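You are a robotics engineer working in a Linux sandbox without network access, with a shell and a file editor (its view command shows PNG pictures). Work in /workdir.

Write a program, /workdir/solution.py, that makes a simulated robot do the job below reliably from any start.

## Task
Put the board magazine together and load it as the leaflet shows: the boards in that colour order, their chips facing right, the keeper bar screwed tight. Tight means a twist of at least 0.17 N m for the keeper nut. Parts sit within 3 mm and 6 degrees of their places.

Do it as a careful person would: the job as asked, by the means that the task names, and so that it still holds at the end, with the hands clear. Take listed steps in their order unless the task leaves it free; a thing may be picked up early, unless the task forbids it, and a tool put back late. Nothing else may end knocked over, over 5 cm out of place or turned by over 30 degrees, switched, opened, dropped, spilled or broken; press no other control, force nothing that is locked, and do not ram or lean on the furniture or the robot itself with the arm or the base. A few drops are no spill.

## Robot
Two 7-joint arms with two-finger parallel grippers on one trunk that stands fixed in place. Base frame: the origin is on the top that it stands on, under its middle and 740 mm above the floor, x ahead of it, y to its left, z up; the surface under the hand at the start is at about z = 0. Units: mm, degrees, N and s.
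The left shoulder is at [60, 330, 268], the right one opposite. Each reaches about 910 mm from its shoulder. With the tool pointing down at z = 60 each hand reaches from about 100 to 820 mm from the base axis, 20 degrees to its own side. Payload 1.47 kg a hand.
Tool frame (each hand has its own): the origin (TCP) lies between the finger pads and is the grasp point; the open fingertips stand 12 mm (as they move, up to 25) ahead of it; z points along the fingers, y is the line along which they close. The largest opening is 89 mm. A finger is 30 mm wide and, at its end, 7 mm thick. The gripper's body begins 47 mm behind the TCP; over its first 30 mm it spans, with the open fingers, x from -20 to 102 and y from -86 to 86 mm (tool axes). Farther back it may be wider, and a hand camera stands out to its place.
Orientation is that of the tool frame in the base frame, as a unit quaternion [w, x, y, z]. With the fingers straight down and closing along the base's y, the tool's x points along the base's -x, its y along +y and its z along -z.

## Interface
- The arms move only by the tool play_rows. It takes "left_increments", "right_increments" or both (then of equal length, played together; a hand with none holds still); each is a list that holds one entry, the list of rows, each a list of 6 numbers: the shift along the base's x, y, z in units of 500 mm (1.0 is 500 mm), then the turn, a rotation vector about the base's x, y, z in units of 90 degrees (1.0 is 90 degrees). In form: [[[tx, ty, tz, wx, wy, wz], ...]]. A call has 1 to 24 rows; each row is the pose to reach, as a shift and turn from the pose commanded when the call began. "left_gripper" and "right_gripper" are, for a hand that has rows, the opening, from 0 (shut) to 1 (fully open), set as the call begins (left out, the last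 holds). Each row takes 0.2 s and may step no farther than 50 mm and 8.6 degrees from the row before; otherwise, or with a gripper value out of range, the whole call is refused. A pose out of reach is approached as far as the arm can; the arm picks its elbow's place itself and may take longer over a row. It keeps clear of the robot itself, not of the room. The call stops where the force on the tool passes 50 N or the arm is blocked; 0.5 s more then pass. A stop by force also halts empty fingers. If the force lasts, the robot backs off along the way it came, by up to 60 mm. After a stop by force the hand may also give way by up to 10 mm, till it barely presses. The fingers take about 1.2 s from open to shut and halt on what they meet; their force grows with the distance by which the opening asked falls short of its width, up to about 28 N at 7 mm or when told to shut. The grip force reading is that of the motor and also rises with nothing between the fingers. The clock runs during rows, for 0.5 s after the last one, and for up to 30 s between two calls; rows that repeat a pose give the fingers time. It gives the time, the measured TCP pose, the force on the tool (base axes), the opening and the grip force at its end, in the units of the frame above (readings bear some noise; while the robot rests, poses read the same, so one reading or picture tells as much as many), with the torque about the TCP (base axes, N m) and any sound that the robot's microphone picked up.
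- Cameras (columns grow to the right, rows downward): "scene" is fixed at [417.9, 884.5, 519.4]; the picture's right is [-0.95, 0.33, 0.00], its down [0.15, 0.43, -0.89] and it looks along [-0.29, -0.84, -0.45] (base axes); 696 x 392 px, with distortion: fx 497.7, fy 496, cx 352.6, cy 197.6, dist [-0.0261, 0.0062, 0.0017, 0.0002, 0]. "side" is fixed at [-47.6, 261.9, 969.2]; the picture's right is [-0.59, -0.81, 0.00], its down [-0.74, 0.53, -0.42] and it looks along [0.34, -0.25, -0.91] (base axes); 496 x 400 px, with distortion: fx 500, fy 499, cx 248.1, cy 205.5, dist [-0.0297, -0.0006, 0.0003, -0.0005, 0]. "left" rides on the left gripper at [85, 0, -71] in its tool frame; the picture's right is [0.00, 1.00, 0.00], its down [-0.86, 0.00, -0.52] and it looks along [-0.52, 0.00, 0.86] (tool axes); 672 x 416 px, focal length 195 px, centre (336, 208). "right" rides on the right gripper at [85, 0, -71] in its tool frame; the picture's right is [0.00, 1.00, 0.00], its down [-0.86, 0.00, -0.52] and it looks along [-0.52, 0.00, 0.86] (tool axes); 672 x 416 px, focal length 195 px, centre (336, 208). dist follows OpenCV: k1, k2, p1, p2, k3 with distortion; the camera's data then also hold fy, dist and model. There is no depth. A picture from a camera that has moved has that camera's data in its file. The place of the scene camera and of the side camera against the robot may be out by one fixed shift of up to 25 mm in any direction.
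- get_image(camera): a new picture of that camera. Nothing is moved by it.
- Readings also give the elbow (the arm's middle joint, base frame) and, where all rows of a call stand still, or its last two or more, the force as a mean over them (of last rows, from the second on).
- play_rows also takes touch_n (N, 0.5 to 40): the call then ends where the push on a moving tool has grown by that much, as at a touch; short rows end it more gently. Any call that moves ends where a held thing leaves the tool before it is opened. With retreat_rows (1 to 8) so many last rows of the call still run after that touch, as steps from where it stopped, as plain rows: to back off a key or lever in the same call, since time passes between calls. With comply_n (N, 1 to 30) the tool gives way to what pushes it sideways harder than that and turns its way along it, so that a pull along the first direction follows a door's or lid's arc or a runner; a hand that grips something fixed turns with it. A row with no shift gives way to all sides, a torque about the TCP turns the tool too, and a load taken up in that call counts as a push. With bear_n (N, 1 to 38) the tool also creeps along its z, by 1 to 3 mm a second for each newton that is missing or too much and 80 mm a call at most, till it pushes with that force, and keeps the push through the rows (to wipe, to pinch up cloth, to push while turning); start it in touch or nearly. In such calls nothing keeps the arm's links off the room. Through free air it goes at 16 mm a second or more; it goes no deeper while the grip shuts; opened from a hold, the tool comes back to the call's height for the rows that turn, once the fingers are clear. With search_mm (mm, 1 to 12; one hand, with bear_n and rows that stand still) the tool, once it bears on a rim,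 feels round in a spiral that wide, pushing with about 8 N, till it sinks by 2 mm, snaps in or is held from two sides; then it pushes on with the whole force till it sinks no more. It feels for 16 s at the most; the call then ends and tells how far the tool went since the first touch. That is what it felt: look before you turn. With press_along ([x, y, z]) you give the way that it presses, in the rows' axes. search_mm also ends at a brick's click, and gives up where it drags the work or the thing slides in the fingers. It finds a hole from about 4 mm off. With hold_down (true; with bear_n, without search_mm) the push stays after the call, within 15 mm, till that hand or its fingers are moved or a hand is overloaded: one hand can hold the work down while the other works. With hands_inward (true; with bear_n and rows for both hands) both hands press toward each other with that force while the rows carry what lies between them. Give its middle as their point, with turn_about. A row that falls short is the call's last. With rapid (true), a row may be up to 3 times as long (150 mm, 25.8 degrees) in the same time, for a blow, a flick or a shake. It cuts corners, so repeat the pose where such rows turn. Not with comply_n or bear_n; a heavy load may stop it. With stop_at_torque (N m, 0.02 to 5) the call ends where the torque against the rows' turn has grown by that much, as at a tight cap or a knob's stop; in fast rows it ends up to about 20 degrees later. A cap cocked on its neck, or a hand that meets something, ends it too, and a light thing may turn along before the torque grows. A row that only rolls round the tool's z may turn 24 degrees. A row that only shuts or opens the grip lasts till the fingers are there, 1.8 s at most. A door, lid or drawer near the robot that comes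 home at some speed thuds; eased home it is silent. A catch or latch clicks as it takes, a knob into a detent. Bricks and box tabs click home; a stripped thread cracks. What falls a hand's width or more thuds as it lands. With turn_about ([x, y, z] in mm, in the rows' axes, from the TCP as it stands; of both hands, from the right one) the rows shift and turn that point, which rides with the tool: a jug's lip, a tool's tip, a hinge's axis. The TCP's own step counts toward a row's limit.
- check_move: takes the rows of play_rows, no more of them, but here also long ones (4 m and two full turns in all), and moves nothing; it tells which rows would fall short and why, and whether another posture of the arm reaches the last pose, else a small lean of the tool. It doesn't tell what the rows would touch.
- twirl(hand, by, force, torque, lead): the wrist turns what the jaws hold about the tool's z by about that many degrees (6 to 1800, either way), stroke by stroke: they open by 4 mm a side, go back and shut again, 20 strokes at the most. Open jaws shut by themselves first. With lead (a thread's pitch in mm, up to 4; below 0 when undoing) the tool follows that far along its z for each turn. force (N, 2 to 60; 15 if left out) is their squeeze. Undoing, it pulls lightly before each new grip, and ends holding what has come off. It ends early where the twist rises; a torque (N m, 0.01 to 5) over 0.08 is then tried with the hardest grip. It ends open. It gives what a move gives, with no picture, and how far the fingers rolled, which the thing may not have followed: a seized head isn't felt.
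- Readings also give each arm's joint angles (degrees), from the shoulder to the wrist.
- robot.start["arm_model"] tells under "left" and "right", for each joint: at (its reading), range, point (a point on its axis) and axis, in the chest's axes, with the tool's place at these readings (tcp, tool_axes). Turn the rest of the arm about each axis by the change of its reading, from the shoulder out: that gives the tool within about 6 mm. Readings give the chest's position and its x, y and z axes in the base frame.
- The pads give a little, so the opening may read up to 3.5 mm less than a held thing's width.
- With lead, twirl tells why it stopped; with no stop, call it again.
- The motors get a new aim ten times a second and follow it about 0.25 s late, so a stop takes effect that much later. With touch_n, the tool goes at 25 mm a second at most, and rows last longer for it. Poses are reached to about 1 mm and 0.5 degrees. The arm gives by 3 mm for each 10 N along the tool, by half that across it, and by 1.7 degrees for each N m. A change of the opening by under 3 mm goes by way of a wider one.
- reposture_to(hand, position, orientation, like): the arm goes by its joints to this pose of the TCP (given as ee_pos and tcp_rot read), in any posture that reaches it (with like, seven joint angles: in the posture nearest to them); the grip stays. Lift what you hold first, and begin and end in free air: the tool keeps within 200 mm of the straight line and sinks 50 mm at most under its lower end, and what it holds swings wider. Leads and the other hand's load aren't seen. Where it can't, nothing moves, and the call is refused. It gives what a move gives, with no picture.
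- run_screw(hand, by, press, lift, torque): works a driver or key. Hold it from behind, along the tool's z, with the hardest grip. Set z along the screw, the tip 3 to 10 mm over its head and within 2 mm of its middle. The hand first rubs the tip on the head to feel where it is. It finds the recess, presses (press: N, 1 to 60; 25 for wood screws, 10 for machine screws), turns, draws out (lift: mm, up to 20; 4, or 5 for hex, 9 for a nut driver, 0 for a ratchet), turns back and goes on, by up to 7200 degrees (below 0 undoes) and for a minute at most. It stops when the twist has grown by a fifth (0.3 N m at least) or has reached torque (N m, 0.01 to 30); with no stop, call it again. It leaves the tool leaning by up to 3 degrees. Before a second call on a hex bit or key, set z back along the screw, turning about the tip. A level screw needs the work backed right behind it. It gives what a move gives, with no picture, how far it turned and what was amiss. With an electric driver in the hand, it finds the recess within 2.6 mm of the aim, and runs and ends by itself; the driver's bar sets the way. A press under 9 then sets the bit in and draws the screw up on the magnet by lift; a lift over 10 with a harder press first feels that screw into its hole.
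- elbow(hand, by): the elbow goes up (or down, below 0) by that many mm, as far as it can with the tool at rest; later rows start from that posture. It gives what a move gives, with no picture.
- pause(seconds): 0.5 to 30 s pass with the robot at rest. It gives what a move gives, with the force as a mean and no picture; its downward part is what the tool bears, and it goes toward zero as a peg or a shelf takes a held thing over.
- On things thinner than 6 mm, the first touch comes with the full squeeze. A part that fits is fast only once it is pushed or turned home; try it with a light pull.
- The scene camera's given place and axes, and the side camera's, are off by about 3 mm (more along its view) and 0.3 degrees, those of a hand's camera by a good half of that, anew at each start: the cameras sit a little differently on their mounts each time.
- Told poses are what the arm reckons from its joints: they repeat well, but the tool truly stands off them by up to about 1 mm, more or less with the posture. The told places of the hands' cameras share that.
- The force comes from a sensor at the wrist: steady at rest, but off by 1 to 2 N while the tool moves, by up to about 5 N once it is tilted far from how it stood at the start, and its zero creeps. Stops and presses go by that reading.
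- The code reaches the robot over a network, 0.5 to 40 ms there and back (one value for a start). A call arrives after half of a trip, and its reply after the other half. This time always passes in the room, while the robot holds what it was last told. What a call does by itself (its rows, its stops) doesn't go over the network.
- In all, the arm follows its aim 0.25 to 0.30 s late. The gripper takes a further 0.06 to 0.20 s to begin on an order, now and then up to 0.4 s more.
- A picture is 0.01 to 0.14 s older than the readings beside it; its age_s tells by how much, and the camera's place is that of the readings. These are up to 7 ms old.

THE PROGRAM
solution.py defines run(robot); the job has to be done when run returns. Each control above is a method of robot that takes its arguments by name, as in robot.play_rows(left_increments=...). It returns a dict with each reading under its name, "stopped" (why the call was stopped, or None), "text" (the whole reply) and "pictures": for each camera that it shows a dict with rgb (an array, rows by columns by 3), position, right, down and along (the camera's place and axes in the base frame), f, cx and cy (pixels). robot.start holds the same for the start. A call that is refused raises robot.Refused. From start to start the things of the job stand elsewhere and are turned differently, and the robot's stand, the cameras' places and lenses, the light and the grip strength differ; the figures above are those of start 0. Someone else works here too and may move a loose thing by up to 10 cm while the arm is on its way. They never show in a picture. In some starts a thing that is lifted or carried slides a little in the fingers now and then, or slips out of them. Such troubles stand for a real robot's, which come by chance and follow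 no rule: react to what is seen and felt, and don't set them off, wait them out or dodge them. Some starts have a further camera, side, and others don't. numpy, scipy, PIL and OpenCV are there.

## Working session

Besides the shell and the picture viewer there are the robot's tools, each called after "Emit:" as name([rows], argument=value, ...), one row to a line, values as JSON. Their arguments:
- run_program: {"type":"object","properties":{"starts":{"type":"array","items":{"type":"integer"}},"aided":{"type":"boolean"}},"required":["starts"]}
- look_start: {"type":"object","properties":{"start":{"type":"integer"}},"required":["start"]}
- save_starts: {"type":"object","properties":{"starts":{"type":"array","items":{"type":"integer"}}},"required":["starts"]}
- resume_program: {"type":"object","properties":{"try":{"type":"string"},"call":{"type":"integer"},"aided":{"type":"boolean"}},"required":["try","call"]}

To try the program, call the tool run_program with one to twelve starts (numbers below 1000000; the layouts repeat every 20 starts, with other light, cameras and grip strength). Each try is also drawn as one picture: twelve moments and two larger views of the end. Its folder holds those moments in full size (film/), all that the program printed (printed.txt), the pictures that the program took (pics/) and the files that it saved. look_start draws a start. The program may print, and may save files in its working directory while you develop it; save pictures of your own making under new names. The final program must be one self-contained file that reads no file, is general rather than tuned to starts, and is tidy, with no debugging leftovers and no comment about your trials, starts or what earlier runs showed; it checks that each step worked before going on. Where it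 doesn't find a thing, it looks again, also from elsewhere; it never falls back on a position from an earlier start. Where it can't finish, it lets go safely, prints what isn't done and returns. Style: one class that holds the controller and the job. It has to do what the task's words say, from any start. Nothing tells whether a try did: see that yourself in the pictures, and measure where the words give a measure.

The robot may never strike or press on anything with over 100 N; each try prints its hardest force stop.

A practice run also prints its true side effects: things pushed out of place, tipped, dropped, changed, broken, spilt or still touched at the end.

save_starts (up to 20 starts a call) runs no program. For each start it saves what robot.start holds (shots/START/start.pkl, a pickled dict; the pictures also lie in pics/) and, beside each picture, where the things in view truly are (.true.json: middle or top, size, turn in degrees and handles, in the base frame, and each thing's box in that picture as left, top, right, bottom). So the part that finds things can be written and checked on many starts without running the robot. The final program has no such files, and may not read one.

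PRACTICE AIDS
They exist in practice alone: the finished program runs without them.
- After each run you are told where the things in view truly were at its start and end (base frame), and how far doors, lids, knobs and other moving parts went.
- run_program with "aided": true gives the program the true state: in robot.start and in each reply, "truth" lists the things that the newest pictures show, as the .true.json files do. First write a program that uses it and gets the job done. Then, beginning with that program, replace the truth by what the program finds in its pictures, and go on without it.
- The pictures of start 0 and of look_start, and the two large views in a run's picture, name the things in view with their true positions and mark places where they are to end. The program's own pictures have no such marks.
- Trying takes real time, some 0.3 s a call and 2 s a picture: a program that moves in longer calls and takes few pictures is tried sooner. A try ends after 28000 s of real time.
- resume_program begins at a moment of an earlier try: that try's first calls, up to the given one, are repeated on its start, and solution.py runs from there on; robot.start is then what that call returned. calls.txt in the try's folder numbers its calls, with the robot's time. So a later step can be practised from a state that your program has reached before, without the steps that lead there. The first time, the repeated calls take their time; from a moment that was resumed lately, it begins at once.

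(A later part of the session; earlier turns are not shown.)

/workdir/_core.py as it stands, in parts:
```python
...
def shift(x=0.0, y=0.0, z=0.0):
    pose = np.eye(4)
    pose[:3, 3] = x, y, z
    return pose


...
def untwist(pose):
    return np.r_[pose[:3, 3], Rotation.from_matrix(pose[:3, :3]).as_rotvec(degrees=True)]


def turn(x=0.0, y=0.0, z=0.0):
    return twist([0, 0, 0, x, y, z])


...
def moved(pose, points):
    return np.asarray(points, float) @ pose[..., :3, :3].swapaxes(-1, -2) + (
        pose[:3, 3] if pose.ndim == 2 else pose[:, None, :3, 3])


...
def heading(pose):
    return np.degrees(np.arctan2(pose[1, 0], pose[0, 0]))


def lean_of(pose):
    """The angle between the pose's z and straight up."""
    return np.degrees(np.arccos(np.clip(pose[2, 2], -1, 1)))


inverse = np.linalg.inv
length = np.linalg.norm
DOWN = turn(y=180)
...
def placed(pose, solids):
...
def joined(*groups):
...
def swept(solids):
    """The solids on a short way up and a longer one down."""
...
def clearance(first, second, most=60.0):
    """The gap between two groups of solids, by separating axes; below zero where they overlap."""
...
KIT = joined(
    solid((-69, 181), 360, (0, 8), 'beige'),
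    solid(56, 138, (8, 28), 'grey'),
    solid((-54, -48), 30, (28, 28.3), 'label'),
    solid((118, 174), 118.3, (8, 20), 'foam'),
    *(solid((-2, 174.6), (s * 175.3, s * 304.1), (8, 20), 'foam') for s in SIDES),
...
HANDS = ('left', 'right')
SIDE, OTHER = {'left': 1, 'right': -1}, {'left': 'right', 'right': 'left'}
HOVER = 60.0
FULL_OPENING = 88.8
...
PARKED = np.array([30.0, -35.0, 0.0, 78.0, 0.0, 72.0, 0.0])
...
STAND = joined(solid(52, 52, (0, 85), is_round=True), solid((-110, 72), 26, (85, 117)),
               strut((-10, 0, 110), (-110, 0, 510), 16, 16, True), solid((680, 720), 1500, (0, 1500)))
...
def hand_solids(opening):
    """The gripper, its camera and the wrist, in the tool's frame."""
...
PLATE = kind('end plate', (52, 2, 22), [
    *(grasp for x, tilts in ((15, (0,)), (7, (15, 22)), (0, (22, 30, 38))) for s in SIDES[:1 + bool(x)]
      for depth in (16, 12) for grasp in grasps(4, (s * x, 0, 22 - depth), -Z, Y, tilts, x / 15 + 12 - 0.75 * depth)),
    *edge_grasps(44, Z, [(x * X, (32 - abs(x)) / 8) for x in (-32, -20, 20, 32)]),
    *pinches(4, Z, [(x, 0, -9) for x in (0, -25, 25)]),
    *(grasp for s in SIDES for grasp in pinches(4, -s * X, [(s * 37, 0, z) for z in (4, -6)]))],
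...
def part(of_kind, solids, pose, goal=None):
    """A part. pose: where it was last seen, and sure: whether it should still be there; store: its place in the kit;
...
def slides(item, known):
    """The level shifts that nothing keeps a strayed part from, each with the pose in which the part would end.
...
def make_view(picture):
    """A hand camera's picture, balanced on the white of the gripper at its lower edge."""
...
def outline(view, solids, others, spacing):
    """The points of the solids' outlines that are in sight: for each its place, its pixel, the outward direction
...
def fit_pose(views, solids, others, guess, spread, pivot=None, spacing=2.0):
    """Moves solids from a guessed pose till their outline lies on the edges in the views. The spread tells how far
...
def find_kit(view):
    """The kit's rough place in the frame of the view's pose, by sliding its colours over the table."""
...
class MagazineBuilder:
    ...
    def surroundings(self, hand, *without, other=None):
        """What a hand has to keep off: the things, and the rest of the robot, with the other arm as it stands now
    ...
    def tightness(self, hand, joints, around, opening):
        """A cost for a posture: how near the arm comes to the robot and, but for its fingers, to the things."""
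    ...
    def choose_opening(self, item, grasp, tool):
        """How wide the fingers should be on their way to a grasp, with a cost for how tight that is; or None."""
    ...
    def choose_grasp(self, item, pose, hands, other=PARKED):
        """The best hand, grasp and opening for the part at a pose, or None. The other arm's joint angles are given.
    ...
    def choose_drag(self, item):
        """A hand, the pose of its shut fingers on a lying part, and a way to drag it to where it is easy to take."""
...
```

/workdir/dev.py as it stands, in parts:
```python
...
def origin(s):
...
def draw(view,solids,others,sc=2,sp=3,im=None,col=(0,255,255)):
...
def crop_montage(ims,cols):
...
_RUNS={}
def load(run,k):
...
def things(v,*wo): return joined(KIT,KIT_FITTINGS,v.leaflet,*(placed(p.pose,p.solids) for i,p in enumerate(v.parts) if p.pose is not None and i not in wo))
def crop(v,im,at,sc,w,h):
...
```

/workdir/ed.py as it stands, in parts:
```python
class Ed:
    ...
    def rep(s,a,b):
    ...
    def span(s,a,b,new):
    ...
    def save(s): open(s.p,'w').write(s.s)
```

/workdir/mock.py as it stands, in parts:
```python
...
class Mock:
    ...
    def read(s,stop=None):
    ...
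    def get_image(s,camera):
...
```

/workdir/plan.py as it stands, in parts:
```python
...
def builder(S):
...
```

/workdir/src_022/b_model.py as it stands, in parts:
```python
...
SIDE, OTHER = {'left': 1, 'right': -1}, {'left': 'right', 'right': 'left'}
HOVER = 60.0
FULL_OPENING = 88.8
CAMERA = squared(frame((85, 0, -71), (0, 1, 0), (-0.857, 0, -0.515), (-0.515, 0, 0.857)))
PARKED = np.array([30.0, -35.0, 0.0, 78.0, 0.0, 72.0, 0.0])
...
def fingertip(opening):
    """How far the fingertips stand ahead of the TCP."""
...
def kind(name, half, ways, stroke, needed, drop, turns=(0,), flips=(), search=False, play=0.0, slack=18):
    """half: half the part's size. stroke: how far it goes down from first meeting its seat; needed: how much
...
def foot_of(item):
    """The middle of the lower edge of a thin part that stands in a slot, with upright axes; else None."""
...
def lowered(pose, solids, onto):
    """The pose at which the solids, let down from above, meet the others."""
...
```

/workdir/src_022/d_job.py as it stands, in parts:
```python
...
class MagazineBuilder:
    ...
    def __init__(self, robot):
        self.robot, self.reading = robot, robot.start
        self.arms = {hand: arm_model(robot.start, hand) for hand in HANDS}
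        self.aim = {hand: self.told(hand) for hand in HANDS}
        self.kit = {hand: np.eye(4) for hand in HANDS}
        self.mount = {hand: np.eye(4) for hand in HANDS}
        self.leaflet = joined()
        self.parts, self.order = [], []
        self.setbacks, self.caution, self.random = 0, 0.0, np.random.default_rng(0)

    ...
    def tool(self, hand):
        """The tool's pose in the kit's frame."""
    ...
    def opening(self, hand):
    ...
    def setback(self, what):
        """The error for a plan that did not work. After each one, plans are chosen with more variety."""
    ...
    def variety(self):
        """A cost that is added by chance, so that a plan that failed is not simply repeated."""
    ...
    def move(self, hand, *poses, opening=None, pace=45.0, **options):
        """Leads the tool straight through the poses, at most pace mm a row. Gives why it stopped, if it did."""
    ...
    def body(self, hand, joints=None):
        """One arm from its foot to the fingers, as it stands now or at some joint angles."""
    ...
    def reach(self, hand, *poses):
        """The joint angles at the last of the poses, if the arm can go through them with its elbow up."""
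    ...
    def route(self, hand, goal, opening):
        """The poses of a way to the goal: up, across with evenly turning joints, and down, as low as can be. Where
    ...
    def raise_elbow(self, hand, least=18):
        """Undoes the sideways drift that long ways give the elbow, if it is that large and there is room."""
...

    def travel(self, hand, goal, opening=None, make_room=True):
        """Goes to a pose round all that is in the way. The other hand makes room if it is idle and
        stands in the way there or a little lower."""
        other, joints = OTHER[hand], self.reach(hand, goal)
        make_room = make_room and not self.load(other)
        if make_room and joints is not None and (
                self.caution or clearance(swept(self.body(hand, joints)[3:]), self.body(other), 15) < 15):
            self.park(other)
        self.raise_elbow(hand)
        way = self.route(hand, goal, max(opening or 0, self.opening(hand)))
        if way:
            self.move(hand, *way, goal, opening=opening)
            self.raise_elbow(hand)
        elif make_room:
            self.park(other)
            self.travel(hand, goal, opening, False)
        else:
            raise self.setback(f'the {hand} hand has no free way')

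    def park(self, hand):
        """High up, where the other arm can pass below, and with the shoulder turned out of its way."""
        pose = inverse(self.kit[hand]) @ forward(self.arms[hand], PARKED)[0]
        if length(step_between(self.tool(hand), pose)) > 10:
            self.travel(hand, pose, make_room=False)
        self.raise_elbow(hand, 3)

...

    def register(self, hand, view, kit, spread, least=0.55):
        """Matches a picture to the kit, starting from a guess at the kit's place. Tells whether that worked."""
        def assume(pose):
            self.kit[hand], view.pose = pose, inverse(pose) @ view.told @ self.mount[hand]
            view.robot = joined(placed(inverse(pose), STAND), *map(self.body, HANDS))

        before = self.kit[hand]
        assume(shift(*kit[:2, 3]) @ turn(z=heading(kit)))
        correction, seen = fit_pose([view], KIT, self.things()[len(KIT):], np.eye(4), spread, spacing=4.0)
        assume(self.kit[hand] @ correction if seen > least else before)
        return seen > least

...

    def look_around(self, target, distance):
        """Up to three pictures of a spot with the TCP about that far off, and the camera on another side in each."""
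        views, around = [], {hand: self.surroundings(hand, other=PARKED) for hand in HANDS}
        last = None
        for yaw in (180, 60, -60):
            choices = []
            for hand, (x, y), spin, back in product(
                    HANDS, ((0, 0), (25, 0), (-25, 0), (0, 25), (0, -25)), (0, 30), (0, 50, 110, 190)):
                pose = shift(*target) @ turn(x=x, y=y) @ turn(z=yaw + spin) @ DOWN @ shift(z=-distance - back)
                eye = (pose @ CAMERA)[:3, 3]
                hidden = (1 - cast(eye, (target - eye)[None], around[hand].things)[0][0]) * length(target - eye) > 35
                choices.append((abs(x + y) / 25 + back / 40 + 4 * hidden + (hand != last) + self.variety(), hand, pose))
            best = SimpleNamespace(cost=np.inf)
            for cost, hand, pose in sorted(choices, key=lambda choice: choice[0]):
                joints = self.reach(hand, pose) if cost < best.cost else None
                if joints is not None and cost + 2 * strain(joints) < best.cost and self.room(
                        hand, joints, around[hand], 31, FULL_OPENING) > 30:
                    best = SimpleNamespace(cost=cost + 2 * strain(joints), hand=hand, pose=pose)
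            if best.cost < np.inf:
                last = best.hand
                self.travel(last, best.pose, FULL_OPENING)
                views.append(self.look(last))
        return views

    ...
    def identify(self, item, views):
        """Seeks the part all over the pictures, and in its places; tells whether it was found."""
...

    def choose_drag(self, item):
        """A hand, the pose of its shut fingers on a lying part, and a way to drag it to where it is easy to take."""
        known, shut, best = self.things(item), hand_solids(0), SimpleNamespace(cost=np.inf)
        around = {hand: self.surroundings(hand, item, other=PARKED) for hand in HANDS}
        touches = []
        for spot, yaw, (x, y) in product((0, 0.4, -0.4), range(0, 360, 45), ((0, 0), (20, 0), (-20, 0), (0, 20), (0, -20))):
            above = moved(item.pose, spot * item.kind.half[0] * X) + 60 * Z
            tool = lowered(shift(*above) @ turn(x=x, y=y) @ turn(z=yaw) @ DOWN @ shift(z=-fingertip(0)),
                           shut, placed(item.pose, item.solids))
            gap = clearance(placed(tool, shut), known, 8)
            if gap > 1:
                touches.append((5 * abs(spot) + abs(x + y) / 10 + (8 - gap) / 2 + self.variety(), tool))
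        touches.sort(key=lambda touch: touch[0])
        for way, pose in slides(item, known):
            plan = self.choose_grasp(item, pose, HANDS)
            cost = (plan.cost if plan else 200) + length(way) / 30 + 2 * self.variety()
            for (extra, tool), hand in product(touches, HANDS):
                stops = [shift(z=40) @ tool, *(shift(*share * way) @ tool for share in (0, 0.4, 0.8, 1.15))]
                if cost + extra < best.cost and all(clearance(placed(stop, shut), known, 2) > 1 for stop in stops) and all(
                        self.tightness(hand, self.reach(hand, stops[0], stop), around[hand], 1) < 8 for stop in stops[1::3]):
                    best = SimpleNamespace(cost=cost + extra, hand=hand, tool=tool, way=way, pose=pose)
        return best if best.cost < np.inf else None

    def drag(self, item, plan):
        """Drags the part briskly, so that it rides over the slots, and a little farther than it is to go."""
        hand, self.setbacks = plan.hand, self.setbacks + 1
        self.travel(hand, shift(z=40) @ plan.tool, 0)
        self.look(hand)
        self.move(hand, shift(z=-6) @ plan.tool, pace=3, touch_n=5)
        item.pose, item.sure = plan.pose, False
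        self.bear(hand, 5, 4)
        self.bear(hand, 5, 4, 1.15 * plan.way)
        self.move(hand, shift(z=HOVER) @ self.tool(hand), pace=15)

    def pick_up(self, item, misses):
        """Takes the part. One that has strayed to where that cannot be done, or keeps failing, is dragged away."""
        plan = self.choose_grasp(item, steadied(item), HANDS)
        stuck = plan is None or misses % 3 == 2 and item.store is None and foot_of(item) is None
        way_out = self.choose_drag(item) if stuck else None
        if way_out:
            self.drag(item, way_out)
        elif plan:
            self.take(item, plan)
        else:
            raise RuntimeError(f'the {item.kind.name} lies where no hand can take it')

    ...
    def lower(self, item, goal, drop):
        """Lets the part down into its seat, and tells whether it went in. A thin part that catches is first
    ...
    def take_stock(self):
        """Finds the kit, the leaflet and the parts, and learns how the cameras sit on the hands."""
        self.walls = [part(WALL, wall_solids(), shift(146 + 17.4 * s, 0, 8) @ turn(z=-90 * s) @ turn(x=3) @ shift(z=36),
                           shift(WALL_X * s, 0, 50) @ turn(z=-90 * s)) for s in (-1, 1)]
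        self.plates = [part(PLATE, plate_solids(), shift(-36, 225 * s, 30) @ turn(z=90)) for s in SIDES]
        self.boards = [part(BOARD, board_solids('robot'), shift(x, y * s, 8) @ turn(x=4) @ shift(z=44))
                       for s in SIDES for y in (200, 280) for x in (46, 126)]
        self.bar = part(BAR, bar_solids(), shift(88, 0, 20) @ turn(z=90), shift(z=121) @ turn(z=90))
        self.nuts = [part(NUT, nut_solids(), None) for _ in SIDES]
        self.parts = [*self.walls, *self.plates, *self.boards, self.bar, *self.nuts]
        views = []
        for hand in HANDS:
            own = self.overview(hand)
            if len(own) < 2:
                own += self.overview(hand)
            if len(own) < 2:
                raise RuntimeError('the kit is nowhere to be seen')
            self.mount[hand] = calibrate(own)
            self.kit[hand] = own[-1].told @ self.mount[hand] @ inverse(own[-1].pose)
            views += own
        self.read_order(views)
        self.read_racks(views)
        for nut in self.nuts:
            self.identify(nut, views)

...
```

View /workdir/v/a.png

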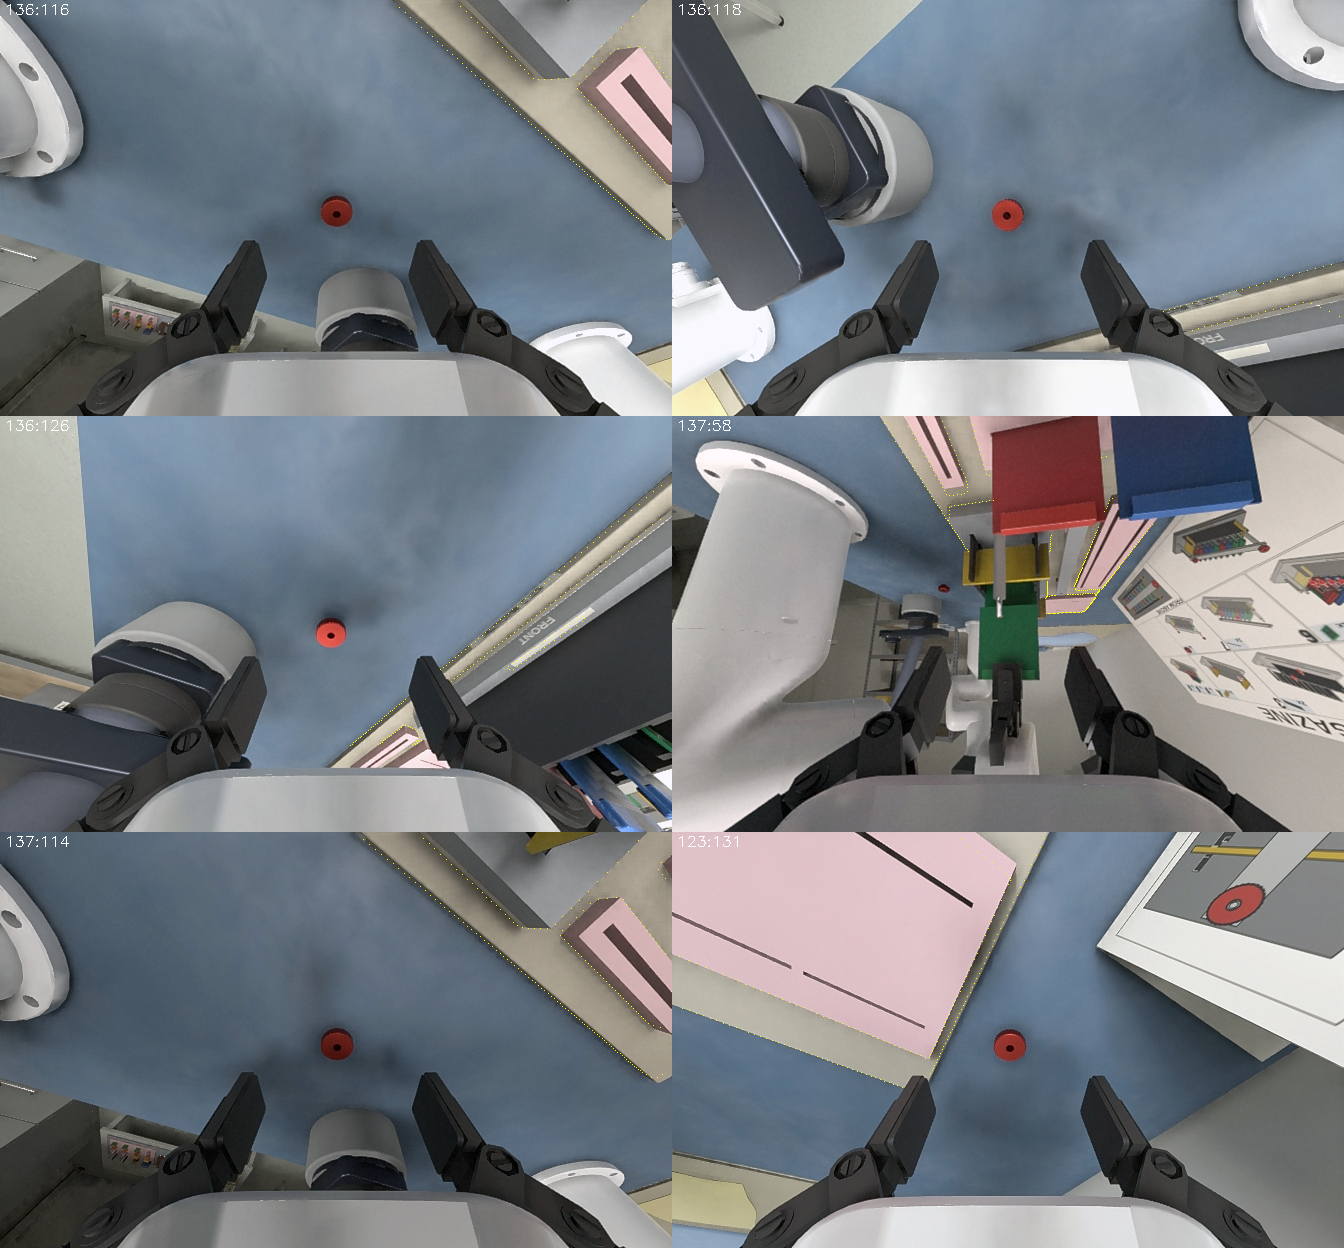

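```bash
cd /workdir && export OMP_NUM_THREADS=1 OPENBLAS_NUM_THREADS=1 && cat > t_anchor.py <<'E'
from dev import *
import dev, multiprocessing as mp, _core
def one(run):
    load(run,0); n=len(dev._RUNS[run]); out=[]
    K={h:np.array([untwist(d['kit']) for d in dev._RUNS[run][6:] if d['hand']==h]) for h in HANDS}
    A={h:shift(*np.median(K[h],0)[:2])@turn(z=np.median(K[h],0)[5]) for h in HANDS}
    for k in range(7,n,1):
        v=load(run,k); cam=v.kit@v.pose; a=A[v.hand]; old=untwist(inverse(a)@v.kit)
        v.robot=placed(inverse(a)@v.kit,v.robot); v.pose=inverse(a)@cam; T=things(v)[len(KIT):]
        row=[k,*old]
        for sp in ((2,2,1.2,.15,.15,.3),(1,1,.6,.1,.1,.12)):
            c,seen=fit_pose([v],KIT,T,np.eye(4),sp,spacing=4.0); row+=[*untwist(c),seen]
        row.append(len(outline(v,KIT,T,4.0)[0]))
        out.append(row)
    del dev._RUNS[run]
    return run,np.array(out)
if __name__=='__main__':
    runs=[f'022_start{s}' for s in (121,123,125,136,137,138)]
    with mp.Pool(2) as p: R=p.map(one,runs,1)
    pickle.dump(R,open('v/anchor.pkl','wb'))
    for run,o in R:
        for r in o:
            if max(np.abs(r[1:4]).max(),np.abs(r[7:10]).max(),np.abs(r[14:17]).max())>3.2 or r[13]<.55 or r[20]<.55: print(run[-3:],int(r[0]),'old',r[1:4].round(1),'anch',r[7:10].round(1),r[13].round(2),'tight',r[14:17].round(1),r[20].round(2),int(r[21]))
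    o=np.vstack([o for _,o in R])
    for nm,a in (('old',1),('anch',7),('tight',14)): print(nm,o[:,a:a+6].std(0))
    print('seen',np.percentile(o[:,13],[1,5,25,50]),np.percentile(o[:,20],[1,5,25,50]))
E
time python3 t_anchor.py
```

```text
123 82 old [ 1.2  0.4 -2.5] anch [ 2.2  1.8 -4.3] 0.93 tight [ 1.3  0.7 -1.2] 0.65 119
123 83 old [ 1.2  0.4 -2.5] anch [0. 0. 0.] 0.0 tight [0. 0. 0.] 0.0 0
123 84 old [-0.2  3.7  1.6] anch [-0.2  3.6  1.6] 0.9 tight [-0.4  1.2  0.8] 0.89 627
123 131 old [-0.5 -4.7 -1.4] anch [-0.3 -0.4  1. ] 0.58 tight [-0.2 -0.3  0.4] 0.64 168
123 132 old [-1.1 -5.1 -1.8] anch [-0.4 -0.5  1.1] 0.7 tight [-0.3 -0.5  0.5] 0.75 185
123 133 old [ 2.4 -0.4 -0.6] anch [ 4.  -0.2 -0.7] 0.68 tight [ 3.5 -0.3 -0.6] 0.66 570
123 135 old [ 2.2 -0.3 -0.7] anch [ 4.4 -0.2 -0.7] 0.74 tight [ 3.5 -0.2 -0.7] 0.67 570
123 137 old [ 1.4 -0.2 -0.7] anch [ 3.8 -0.2 -0.7] 0.69 tight [ 3.2 -0.2 -0.6] 0.67 570
125 112 old [ 0.3 -1.1  0.2] anch [0. 0. 0.] 0.0 tight [0. 0. 0.] 0.0 0
125 113 old [ 0.3 -1.1  0.2] anch [ 1.3 -0.1 -0.6] 0.47 tight [ 1.1 -0.2 -0.4] 0.55 205
125 115 old [ 0.5 -0.2  0.8] anch [0. 0. 0.] 0.0 tight [0. 0. 0.] 0.0 0
125 117 old [ 0.6  1.2 -0.5] anch [ 1.5 -0.2 -0.5] 0.45 tight [ 0.5 -0.6 -0.2] 0.43 204
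125 118 old [ 0.3  0.3 -1. ] anch [ 3.4 -0.4 -0. ] 0.71 tight [ 3.  -0.5  0.3] 0.7 225
125 119 old [ 0.3  0.3 -1. ] anch [ 0.9 -0.7 -0.7] 0.49 tight [ 1.3 -0.7 -0.7] 0.52 279
136 118 old [ -0.1 -67.8   3.3] anch [ 1.1  2.  -0.6] 0.55 tight [ 0.6  0.2 -0.1] 0.55 59
136 119 old [  0.9 -68.8   0.6] anch [ 2.   0.5 -0.4] 0.89 tight [ 1.3  0.1 -0. ] 0.86 137
136 120 old [ -0.1 -67.8   3.3] anch [ 1.1 -1.7 -0.4] 0.8 tight [ 0.9 -0.5 -0.3] 0.79 194
136 122 old [ 1.3  1.8 -0.7] anch [ 1.3  2.  -0.7] 0.5 tight [0.6 1.4 0.1] 0.51 56
136 126 old [ 8.7 -4.7 -4.6] anch [ 1.6  1.  -0.7] 0.53 tight [ 1.4  0.  -0.5] 0.67 190
137 44 old [ 0.1 -3.5  0. ] anch [ 0.1 -3.1  0.1] 0.9 tight [ 0.  -2.7  0.2] 0.87 351
137 46 old [ 0.  -3.4  0. ] anch [-0.  -2.8  0.1] 0.88 tight [-0.1 -2.7  0.2] 0.87 352
137 48 old [-0.1 -3.5  0. ] anch [-0.  -3.3  0.1] 0.9 tight [-0.1 -2.9  0.2] 0.89 352
137 51 old [ 0.1 -3.4 -0. ] anch [ 0.1 -3.3 -0. ] 0.89 tight [ 0.  -3.3  0.1] 0.91 352
137 53 old [-0.  -3.4  0. ] anch [-0.  -3.1  0.1] 0.87 tight [-0.1 -2.8  0.2] 0.86 352
137 55 old [ 0.  -3.4  0. ] anch [-0.  -2.8  0.1] 0.87 tight [-0.  -2.6  0.2] 0.86 352
137 58 old [ 0.1 -5.3  0.2] anch [-0.1  0.1  0.5] 0.86 tight [-0.1 -0.1  0.4] 0.86 360
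137 60 old [ 0.2 -5.1  0.2] anch [-0.1  0.1  0.6] 0.86 tight [-0.  -0.2  0.5] 0.85 361
137 62 old [ 0.1 -5.   0.2] anch [-0.2  0.4  0.6] 0.87 tight [-0.1 -0.1  0.5] 0.88 361
137 114 old [ 3.1 -3.8 -4.6] anch [ 1.8 -1.5 -2.1] 0.52 tight [0.9 0.4 0. ] 0.58 178
old [0.69 4.35 0.61 0.11 0.1  0.1 ]
anch [0.66 0.7  0.54 0.11 0.1  0.07]
tight [0.61 0.61 0.42 0.09 0.07 0.06]
seen [0.53 0.68 0.76 0.84] [0.57 0.67 0.76 0.83]
real	2m31.490s
user	4m45.801s
sys	0m1.074s
```

```bash
cd /workdir && export OMP_NUM_THREADS=1 OPENBLAS_NUM_THREADS=1 && cat ed.py plan.py && python3 - <<'E'
import re,glob,numpy as np
for f in sorted(glob.glob('runs/022_start*/log.txt')):
    T=open(f).read(); M=re.findall(r'mount \[[^\]]*\] (.*)',T); out=[]
    for h,m in zip('lr',M):
        a=np.array([[float(x) for x in s.split()] for s in re.findall(r"'\[([^\]]*)\]'",m)]).mean(0)
        K=np.array([[float(x) for x in k.split()] for k in re.findall(r' look \d+ '+h+r' True .*kit \[(.*)\]',T)])[3:]
        out.append((np.median(K,0)-a)[[0,1,5]].round(2).tolist()+[np.median(K,0)[2].round(2)])
    print(f[14:17],*out)
E
```

```text
class Ed:
    def __init__(s,p): s.p='/workdir/'+p; s.s=open(s.p).read()
    def rep(s,a,b):
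        assert s.s.count(a)==1,(s.s.count(a),a); s.s=s.s.replace(a,b); return s
    def span(s,a,b,new):
        i=s.s.index(a); j=s.s.index(b,i+1); s.s=s.s[:i]+new+s.s[j:]; return s
    def save(s): open(s.p,'w').write(s.s)
from dev import *
class R:
    class Refused(Exception): pass
def builder(S):
    r=R(); r.start=dict(start(S)); b=MagazineBuilder(r)
    for h in HANDS: b.kit[h]=shift(*origin(S))
    try: b.overview=lambda h: (_ for _ in ()).throw(StopIteration); b.take_stock()
    except (StopIteration,RuntimeError): pass
    for bd in b.boards: bd.solids=board_solids('red')
    lf=[t for t in truth(S) if 'leaf' in t['name']]
    L=shift(*(lf[0]['centre'][:2]-origin(S)[:2]),4)@turn(z=lf[0]['yaw']+90)@shift(x=-96.5) if lf else shift(215,20,4)
    b.leaflet=placed(L,LEAFLET)
    return b
def show(b,it,hands=HANDS):
    out=''
    for h in hands:
        p=b.choose_grasp(it,steadied(it),[h])
        if p is None: out+=f' {h[0]}: none'.ljust(44); continue
        T=steadied(it)@p.grasp.pose; j=b.reach(h,T); s=b.choose_seat(it,h,p.grasp,inverse(p.grasp.pose),0)
        out+=f" {h[0]}: {p.cost:4.1f} op{p.opening:.0f} lean{lean_of(T@DOWN):.0f} J4 {j[3] if j is not None else 0:.0f} drop {s.drop if s else '-'} sc {s.cost if s else 0:.1f}".ljust(44)
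    return out
if __name__=='__main__':
    seen=set()
    for S in range(20):
        o=tuple(origin(S).round()[:2])
        if o in seen: continue
        seen.add(o); b=builder(S); print('layout',S,o)
        for w in b.walls: print('  wall ',show(b,w)); w.pose=w.goal
        for p,s in zip(b.plates,SIDES): p.goal=b.across_walls(s*PLATE_Y,64); print('  plate',show(b,p)); p.pose=p.goal
        for i,g in zip((6,2,7,3,4,0,5,1),(3,2,1,0,4,5,6,7)): p=b.boards[i]; p.goal=b.across_walls(GROOVES[g],72); (g in(0,)) and print('  board',show(b,p)); p.pose=p.goal
        print('  bar  ',show(b,b.bar))
121 [-0.62, 0.54, -0.05, np.float64(0.36)] [-1.96, -0.62, 0.02, np.float64(-0.07)]
123 [0.72, 0.01, 0.03, np.float64(-0.11)] [0.24, -0.08, 0.01, np.float64(0.64)]
125 [0.66, 0.51, 0.07, np.float64(-0.16)] [0.77, -0.95, 0.01, np.float64(0.68)]
127 [0.43, -0.33, -0.03, np.float64(0.16)] [0.9, -0.82, -0.0, np.float64(0.57)]
128 [0.31, 0.47, 0.03, np.float64(0.66)] [0.8, -0.63, -0.02, np.float64(0.22)]
130 [-0.39, 0.31, -0.01, np.float64(0.28)] [2.02, -0.28, -0.01, np.float64(0.14)]
131 [-0.29, 0.25, -0.02, np.float64(0.24)] [-1.96, -0.06, 0.04, np.float64(0.49)]
133 [0.29, 0.23, -0.01, np.float64(0.36)] [0.04, -1.08, 0.03, np.float64(-0.18)]
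136 [0.06, -0.14, -0.05, np.float64(0.31)] [0.63, -2.41, -0.0, np.float64(0.0)]
137 [-0.51, 0.55, -0.06, np.float64(0.02)] [0.4, -1.96, 0.03, np.float64(-0.2)]
138 [0.51, 0.65, -0.02, np.float64(0.14)] [-0.02, -1.14, 0.04, np.float64(0.41)]
139 [0.56, 0.02, 0.01, np.float64(0.3)] [0.91, -1.32, 0.02, np.float64(0.56)]
```

```bash
cd /workdir && export OMP_NUM_THREADS=1 OPENBLAS_NUM_THREADS=1 && python3 - <<'E'
from ed import Ed
e=Ed('src/d_job.py')
e.rep("""        self.mount = {hand: np.eye(4) for hand in HANDS}
""","""        self.sightings = {hand: [np.eye(4)] for hand in HANDS}
        self.mount = {hand: np.eye(4) for hand in HANDS}
""")
e.span("    def register(self, hand, view, kit, spread","    def look_around(",'''    def usual_kit(self, hand):
        """Where the kit stands for that arm, by all its pictures so far."""
        x, y, yaw = np.median([(*kit[:2, 3], heading(kit)) for kit in self.sightings[hand]], 0)
        return shift(x, y) @ turn(z=yaw)

    def register(self, hand, view, kit, spread, least=0.55):
        """Matches a picture to the kit, starting from a guess at the kit's place. Tells whether that worked."""
        def assume(pose):
            self.kit[hand], view.pose = pose, inverse(pose) @ view.told @ self.mount[hand]
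            view.robot = joined(placed(inverse(pose), STAND), *map(self.body, HANDS))

        assume(kit)
        correction, seen = fit_pose([view], KIT, self.things()[len(KIT):], np.eye(4), spread, spacing=4.0)
        assume(kit @ correction if seen > least else self.usual_kit(hand))
        return seen > least

    def look(self, hand):
        """A picture from the hand's camera. It also tells that arm, as it now stands, just where the kit is."""
        view = make_view(self.robot.get_image(camera=hand)['pictures'][hand])
        view.matched = self.register(hand, view, self.usual_kit(hand), (1.3, 1.3, 0.7, 0.11, 0.11, 0.13))
        self.sightings[hand] += [self.kit[hand]] * view.matched
        for item in filter(None, map(self.load, HANDS)):
            item.pose = self.tool(item.hand) @ item.hold
        return view

    def seek_kit(self, hand, view):
        """Matches a picture of the whole table to the kit, wherever that stands, and tells whether that worked.
        If the kit has moved, what does not stand on it stays where it is."""
        before, spread = self.usual_kit(hand), (5, 5, 2, 0.25, 0.25, 1.2)
        if self.register(hand, view, before, spread):
            return True
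        view.pose = view.told @ self.mount[hand]
        if not self.register(hand, view, find_kit(view), spread, 0.65):
            return False
        self.sightings = {either: [self.kit[hand]] for either in HANDS}
        self.kit[OTHER[hand]] = self.usual_kit(hand)
        change = inverse(self.usual_kit(hand)) @ before
        self.leaflet = placed(change, self.leaflet)
        for item in self.parts:
            if item.pose is not None and item.pose[2, 3] < 14:
                item.pose = change @ item.pose
        return True

    def overview(self, hand):
        """Three pictures of the table from high up, with the camera turned a different way in each."""
        views, side = [], SIDE[hand]
        for x, y, yaw in ((300, 150, 0), (330, 330, -90), (300, 270, -180)):
            pose = shift(x, side * y, 390) @ turn(z=side * yaw) @ DOWN
            self.travel(hand, inverse(self.kit[hand]) @ pose, FULL_OPENING)
            view = self.look(hand)
            views += [view] * self.seek_kit(hand, view)
        self.park(hand)
        return views

''')
e.rep("""            self.kit[hand] = own[-1].told @ self.mount[hand] @ inverse(own[-1].pose)
""","""            self.sightings[hand] = [view.told @ self.mount[hand] @ inverse(view.pose) for view in own]
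            self.kit[hand] = self.usual_kit(hand)
""")
e.span("    def travel(self","    def park(",'''    def travel(self, hand, goal, opening=None, make_room=True):
        """Goes to a pose round all that is in the way. The other hand makes room if it is idle and stands in
        the way there or a little lower. Where there is no way, that hand is parked, and then this one too."""
        other, joints = OTHER[hand], self.reach(hand, goal)
        make_room = make_room and not self.load(other)
        if make_room and joints is not None and (
                self.caution or clearance(swept(self.body(hand, joints)[3:]), self.body(other), 15) < 15):
            self.park(other)
        for parked in (None, other, hand) if make_room else (None,):
            if parked:
                self.park(parked)
            self.raise_elbow(hand)
            way = self.route(hand, goal, max(opening or 0, self.opening(hand)))
            if way:
                self.move(hand, *way, goal, opening=opening)
                return self.raise_elbow(hand)
        raise self.setback(f'the {hand} hand has no free way')

''')
e.save()
E
cat > t_d3.py <<'E'
from dev import *
from plan import *
def setup(run,i,a,z):
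    V=[load(run,k) for k in range(a,z+1)]; b=builder(int(run.split('start')[1])%20)
    b.leaflet=V[-1].leaflet; b.parts=[part(p.kind,p.solids,p.pose) for p in V[-1].parts]; it=b.parts[i]; it.pose=None; it.store=None
    it.goal=[shift(-38.3,0,50)@turn(z=90),shift(38.3,0,50)@turn(z=-90),shift(0,95.5,64),shift(0,-95.5,64),*[shift(0,-57,72)]*8,shift(z=121)@turn(z=90),shift(0,123.5,141),shift(0,-123.5,141)][i]
    b.identify(it,V); return b,it,V
if __name__=='__main__':
    ims=[]
    for c in (('017_start104',12,119,121),('017_start100',2,37,39)):
        b,it,V=setup(*c); known=b.things(it); print(it.pose)
        for v in V: ims.append(crop(v,draw(v,placed(it.pose,it.solids),known),it.pose[:3,3],2,440,400))
        P=placed(shift(z=2.5)@it.pose,it.solids); g=np.array([clearance(P,known[j:j+1],10) for j in range(len(known))])
        for j in np.argsort(g)[:4]: print(j,known['paint'][j],known['box'][j,:3,3],np.abs(known['box'][j,:3,:3]).sum(1),g[j].round(1))
        for way,pose in slides(it,known): print(way.round(),pose[:3,3].round(),pose[2,:3].round(1),end=' | ')
        print()
    cv2.imwrite('v/a.png',crop_montage(ims,3))
E
python3 t_d3.py
```

```text
[[-0.   -0.92  0.39 67.05]
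 [ 1.   -0.   -0.   -0.24]
 [ 0.    0.39  0.92 16.34]
 [ 0.    0.    0.    1.  ]]
10 foam [ 88. -80.  12.] [13.  4.  4.] -2.7
9 foam [88. 80. 12.] [13.  4.  4.] -2.4
1 grey [ 0.  0. 18.] [ 56. 138.  10.] -0.7
0 beige [56.  0.  4.] [125. 360.   4.] 2.7
[ 0. 20.  0.] [67. 20. 19.] [0.  0.4 0.9] | [ 0. 40.  0.] [67. 40. 19.] [0.  0.4 0.9] | [ -0. -20.   0.] [ 67. -20.  19.] [0.  0.4 0.9] | [ -0. -40.   0.] [ 67. -40.  19.] [0.  0.4 0.9] | 
[[  0.    -0.22  -0.98 -69.33]
 [ -1.     0.01  -0.   209.42]
 [  0.01   0.98  -0.22  10.71]
 [  0.     0.     0.     1.  ]]
6 foam [-36. 224.  14.] [10. 62.  6.] 1.4
0 beige [56.  0.  4.] [125. 360.   4.] 2.8
8 table [ 35.   0. -25.] [405. 620.  25.] 6.0
2 label [-51.     0.    28.15] [ 3.   30.    0.15] 10.0
[ 0. 20.  0.] [-69. 229.  10.] [ 0.  1. -0.] | [ 0. 40.  0.] [-69. 249.  10.] [ 0.  1. -0.] | [ 0. 70.  0.] [-69. 279.  10.] [ 0.  1. -0.] | [  0. 100.   0.] [-69. 309.  10.] [ 0.  1. -0.] | [-10.  17.   0.] [-79. 227.   8.] [ 0.   1.  -0.2] | [-20.  35.   0.] [-89. 244.   7.] [ 0.   1.  -0.2] | [-35.  61.   0.] [-104.  270.    2.] [ 0.  1. -0.] | [-50.  87.   0.] [-119.  296.    2.] [ 0.  1. -0.] | [-17.  10.   0.] [-87. 219.   7.] [ 0.   1.  -0.2] | [-35.  20.   0.] [-104.  229.    2.] [ 0.  1. -0.] | [-61.  35.   0.] [-130.  244.    2.] [ 0.  1. -0.] | [-87.  50.   0.] [-156.  259.    2.] [ 0.  1. -0.] | [-20.   0.   0.] [-89. 209.   7.] [ 0.   1.  -0.2] | [-40.   0.   0.] [-109.  209.    2.] [ 0.  1. -0.] | [-70.   0.   0.] [-139.  209.    2.] [ 0.  1. -0.] | [-100.    0.    0.] [-169.  209.    2.] [ 0.  1. -0.] | [-17. -10.   0.] [-87. 199.   7.] [ 0.   1.  -0.2] | [-35. -20.   0.] [-104.  189.    2.] [ 0.  1. -0.] | [-61. -35.   0.] [-130.  174.    2.] [ 0.  1. -0.] | [-87. -50.   0.] [-156.  159.    2.] [ 0.  1. -0.] | [-10.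 -17.   0.] [-79. 192.   8.] [ 0.   1.  -0.2] | [-20. -35.   0.] [-89. 175.   7.] [ 0.   1.  -0.2] | [-35. -61.   0.] [-104.  149.    2.] [ 0.  1. -0.] | [-50. -87.   0.] [-119.  123.    2.] [ 0.  1. -0.] | [ -0. -20.   0.] [-69. 189.  13.] [ 0.   1.  -0.2] | 
```

View /workdir/v/a.png

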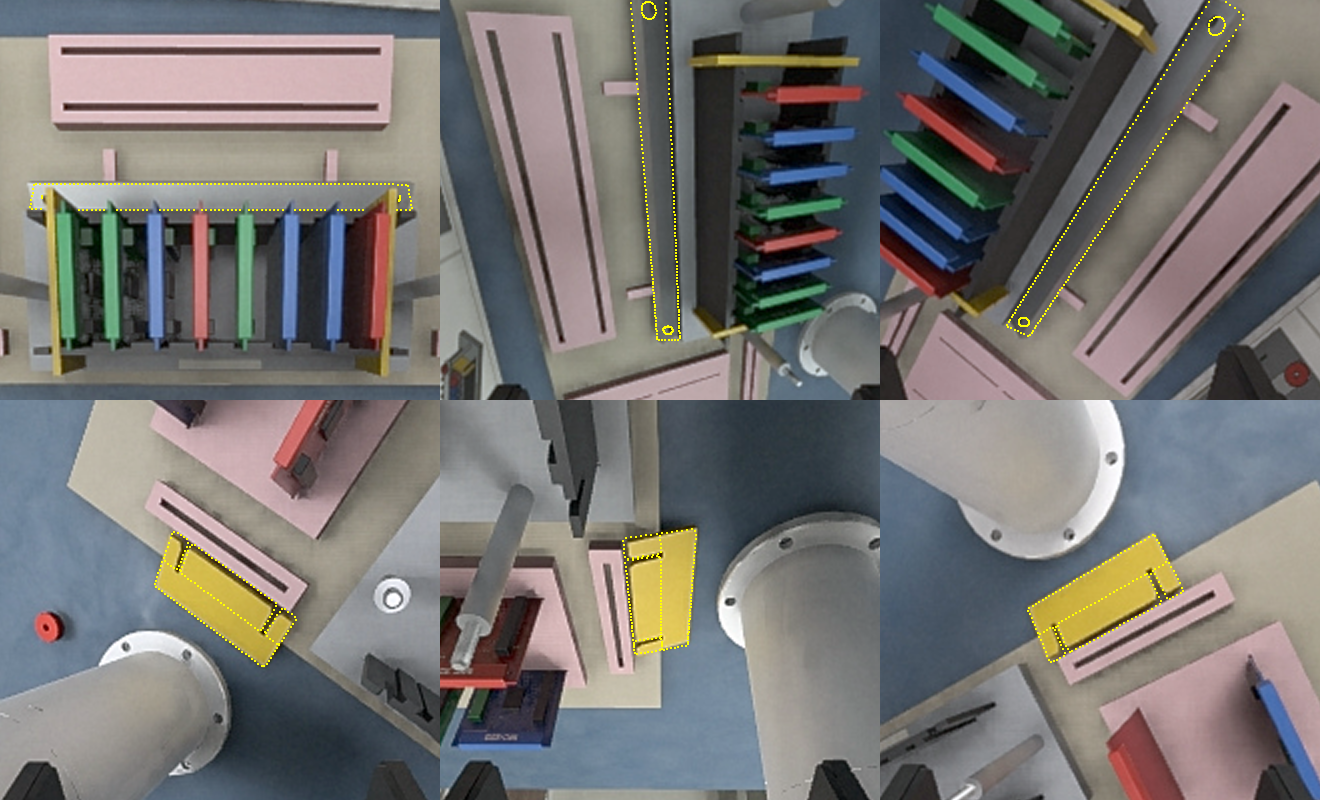

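```bash
cd /workdir && export OMP_NUM_THREADS=1 OPENBLAS_NUM_THREADS=1 && cat > t_d4.py <<'E'
from t_d3 import *
from collections import Counter
b,it,V=setup('017_start100',2,37,39); known=b.things(it); print(origin(0))
S=list(slides(it,known))
for way,pose in [(np.zeros(3),it.pose),S[2],S[3],S[22],S[23]]:
    C=Counter(); around={h:b.surroundings(h,it,other=PARKED) for h in HANDS}
    for g in PLATE.grasps:
        tool=pose@g.pose
        if lean_of(tool@DOWN)>=70: continue
        ch=b.choose_opening(it,g,tool)
        if not ch: C['opening',round(clearance(placed(tool,hand_solids(g.width)),known,1))]+=1; continue
        for h in HANDS:
            stops=[tool@shift(z=-HOVER),tool,shift(z=50)@tool]; P=[b.reach(h,*stops[:c+1]) for c in range(3)]
            if any(p is None for p in P): C[h,'reach']+=1; continue
            t=max(b.tightness(h,j,around[h],ch[1]) for j in P)
            C[h,'tight' if t==np.inf else 'ok']+=1
    p=b.choose_grasp(it,pose,HANDS)
    print(way.round(),pose[:3,3].round(1),dict(C),p and p.cost)
d=b.choose_drag(it); print(d and (d.cost,d.way,d.hand))
E
python3 t_d4.py
```

```text
[234. 120.   0.]
[0. 0. 0.] [-69.3 209.4  10.7] {('opening', -6): 44, ('opening', -9): 12, ('opening', -7): 74, ('opening', -10): 6, ('opening', -8): 16, ('opening', -5): 8} None
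[ 0. 70.  0.] [-69.3 279.4  10. ] {('opening', -4): 10, ('opening', -12): 16, ('opening', -8): 16, ('opening', -2): 2, ('opening', -10): 16, ('opening', -7): 32, ('opening', -1): 2, ('opening', -9): 16, ('opening', -5): 6, ('left', 'reach'): 2, ('right', 'reach'): 2, ('opening', -3): 6, ('opening', -6): 36} None
[  0. 100.   0.] [-69.3 309.4  10. ] {('opening', -4): 12, ('opening', -12): 16, ('opening', -8): 16, ('opening', -2): 4, ('opening', -10): 16, ('opening', -7): 32, ('opening', -1): 4, ('opening', -9): 16, ('opening', -5): 8, ('left', 'reach'): 4, ('right', 'reach'): 4, ('opening', -6): 32} None
[-35. -61.   0.] [-104.3  148.8    2. ] {('opening', -4): 20, ('opening', -12): 16, ('opening', -8): 32, ('opening', -3): 8, ('opening', -11): 16, ('opening', -7): 16, ('opening', -1): 8, ('opening', -9): 16, ('opening', -5): 12, ('left', 'reach'): 8, ('right', 'reach'): 4, ('right', 'tight'): 4, ('opening', -6): 8} None
[-50. -87.   0.] [-119.3  122.8    2. ] {('opening', -4): 24, ('opening', -12): 16, ('opening', -8): 32, ('opening', -3): 8, ('opening', -11): 16, ('opening', -7): 16, ('opening', -1): 8, ('opening', -9): 16, ('opening', -5): 16, ('left', 'reach'): 8, ('right', 'reach'): 4, ('right', 'tight'): 4} None
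(np.float64(203.52001533864222), array([ 0., 20.,  0.]), 'right')
```

```bash
cd /workdir && export OMP_NUM_THREADS=1 OPENBLAS_NUM_THREADS=1 && python3 - <<'E'
from ed import Ed
e=Ed('src/d_job.py')
e.span("    def choose_drag(self","    def drag(",'''    def touches(self, item):
        """The poses in which shut fingers stand on a lying part, each with a cost; the cheapest first."""
        known, shut, found = self.things(item), hand_solids(0), []
        for spot, yaw, (x, y) in product((0, 0.4, -0.4), range(0, 360, 45), LEANS):
            above = shift(*moved(item.pose, spot * item.kind.half[0] * X) + 60 * Z) @ turn(x=20 * x, y=20 * y)
            tool = lowered(above @ turn(z=yaw) @ DOWN @ shift(z=-fingertip(0)), shut, placed(item.pose, item.solids))
            gap = clearance(placed(tool, shut), known, 8)
            if gap > 1:
                found.append((5 * abs(spot) + 2 * abs(x + y) + (8 - gap) / 2 + self.variety(), tool))
        return sorted(found, key=lambda touch: touch[0])

    def choose_drag(self, item):
        """A hand, the pose of its shut fingers on a lying part, and a way to drag it: to where it can be taken,
        or else to where there is most room round it. None if it cannot be dragged."""
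        known, touches, best = self.things(item), self.touches(item), SimpleNamespace(cost=np.inf)
        around = {hand: self.surroundings(hand, item, other=PARKED) for hand in HANDS}
        everything = joined(known, *(around[hand].robot for hand in HANDS))

        def can_drag(hand, tool, way):
            stops = [shift(z=40) @ tool, *(shift(*share * way) @ tool for share in (0, 0.4, 0.8, 1.15))]
            return all(clearance(placed(stop, hand_solids(0)), known, 2) > 1 for stop in stops) and all(
                self.tightness(hand, self.reach(hand, stops[0], stop), around[hand], 1) < 8 for stop in stops[1::3])

        for way, pose in sorted(slides(item, everything), key=lambda slide: length(slide[0]) / 30 + self.variety()):
            plan = self.choose_grasp(item, pose, HANDS)
            room = clearance(placed(shift(z=150) @ pose, item.solids), everything, 150)
            cost = (plan.cost if plan else 300 - room) + length(way) / 30 + 2 * self.variety()
            for (extra, tool), hand in product(touches, HANDS):
                if cost + extra < best.cost and can_drag(hand, tool, way):
                    best = SimpleNamespace(cost=cost + extra, hand=hand, tool=tool, way=way, pose=pose)
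            if best.cost < 12 + 6 * self.setbacks:
                break
        return best if best.cost < np.inf else None

''')
e.rep("""            for hand, (x, y), spin, back in product(
                    HANDS, ((0, 0), (25, 0), (-25, 0), (0, 25), (0, -25)), (0, 30), (0, 50, 110, 190)):
                pose = shift(*target) @ turn(x=x, y=y) @ turn(z=yaw + spin) @ DOWN @ shift(z=-distance - back)
""","""            for hand, (x, y), spin, back in product(HANDS, LEANS, (0, 30), (0, 50, 110, 190)):
                pose = shift(*target) @ turn(25 * x, 25 * y) @ turn(z=yaw + spin) @ DOWN @ shift(z=-distance - back)
""")
e.rep("choices.append((abs(x + y) / 25 + back","choices.append((abs(x + y) + back")
e.rep("turn(x=20 * x, y=20 * y)","turn(20 * x, 20 * y)")
e.rep("""        stuck = plan is None or misses % 3 == 2 and item.store is None and foot_of(item) is None
""","""        stuck = plan is None or misses % 4 == 3 and item.store is None and foot_of(item) is None
""")
e.save()
e=Ed('src/b_model.py')
e.rep("HOVER = 60.0\n","HOVER = 60.0\nLEANS = ((0, 0), (1, 0), (-1, 0), (0, 1), (0, -1))\n")
e.save()
E
cat > t_d4.py <<'E'
from t_d3 import *
b,it,V=setup('017_start100',2,37,39)
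for k in range(5):
    t=time.time(); p=b.choose_grasp(it,it.pose,HANDS)
    if p: print('grasp',p.cost,p.hand); break
    d=b.choose_drag(it); print(d and (round(d.cost,1),d.way,d.hand,d.pose[:3,3]),round(time.time()-t))
    if not d: break
    it.pose=d.pose; b.setbacks+=1
E
python3 t_d4.py; python3 t_drag.py 102 103 105 107 108 115 101 109 111 t51
```

```text
(np.float64(268.8), array([ -0., -20.,   0.]), 'right', array([-69.33, 189.42,  13.35])) 3
(np.float64(273.2), array([ 0., 40.,  0.]), 'right', array([-69.33, 229.42,  10.  ])) 13
(np.float64(278.9), array([ -0., -20.,   0.]), 'right', array([-69.33, 209.42,  10.  ])) 4
(np.float64(277.6), array([ 0., 20.,  0.]), 'right', array([-69.33, 229.42,  10.  ])) 2
(np.float64(283.6), array([ -0., -20.,   0.]), 'right', array([-69.33, 209.42,  10.  ])) 5
102 1 [ 5. -1. 33.] up[-0.  1. -0.] grasp None 0.1s | drag 45.2 left way [70.  0.  0.] tip [ 5. -1. 35.] z [ 0.  0. -1.] 2s
103 0 [34.  7. 33.] up[0. 1. 0.] grasp 43.9 0.8s | drag 44.1 left way [ 17. -10.   0.] tip [34.  7. 35.] z [-0.  0. -1.] 12s
105 0 [ 7. -0. 31.] up[-0.  1.  0.] grasp 45.3 0.5s | drag 46.1 left way [40.  0.  0.] tip [ 7. -0. 33.] z [ 0.  0. -1.] 6s
107 0 [93. -0. 26.] up[-0. -1. -0.] grasp None 0.1s | drag 53.7 left way [ -0. -70.   0.] tip [93. -0. 31.] z [ 0.  0. -1.] 2s
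108 0 [150.  -6.  57.] up[0.  0.5 0.9] grasp None 0.1s | drag 7.4 left way [-50.  87.   0.] tip [150.  -6.  90.] z [ 0.  0. -1.] 7s
115 1 [81.  4. 31.] up[0.  1.  0.1] grasp 42.6 0.7s | drag 43.1 left way [20.  0.  0.] tip [81.  4. 34.] z [ 0.  0. -1.] 27s
101 13 [ -10. -262.   21.] up[-0.4 -0.8 -0.4] grasp 15.4 0.3s | drag 13.7 left way [ -0. -40.   0.] tip [ -10. -262.   33.] z [ 0.  0. -1.] 4s
101 12 [ 97. -19.  20.] up[-0. -0.  1.] grasp 16.6 0.5s | drag 9.5 left way [-10.  17.   0.] tip [ 97. -19.  24.] z [-0.  0. -1.] 2s
109 5 [203.  13.  55.] up[ 0.4 -0.  -0.9] grasp 42.1 0.1s | drag 42.8 left way [ 0. 20.  0.] tip [203.  13. 110.] z [ 0.  0. -1.] 1s
111 5 [-126.    4.    3.] up[-0.  -1.   0.1] grasp 44.5 0.2s | drag 43.4 right way [-20.   0.   0.] tip [-126.    4.    7.] z [-0. -0. -1.] 7s
t51 1 [84. -1. 33.] up[0.  0.8 0.6] grasp None 0.1s | drag 43.1 left way [ 17. -10.   0.] tip [84. -1. 47.] z [ 0.  0. -1.] 14s
```

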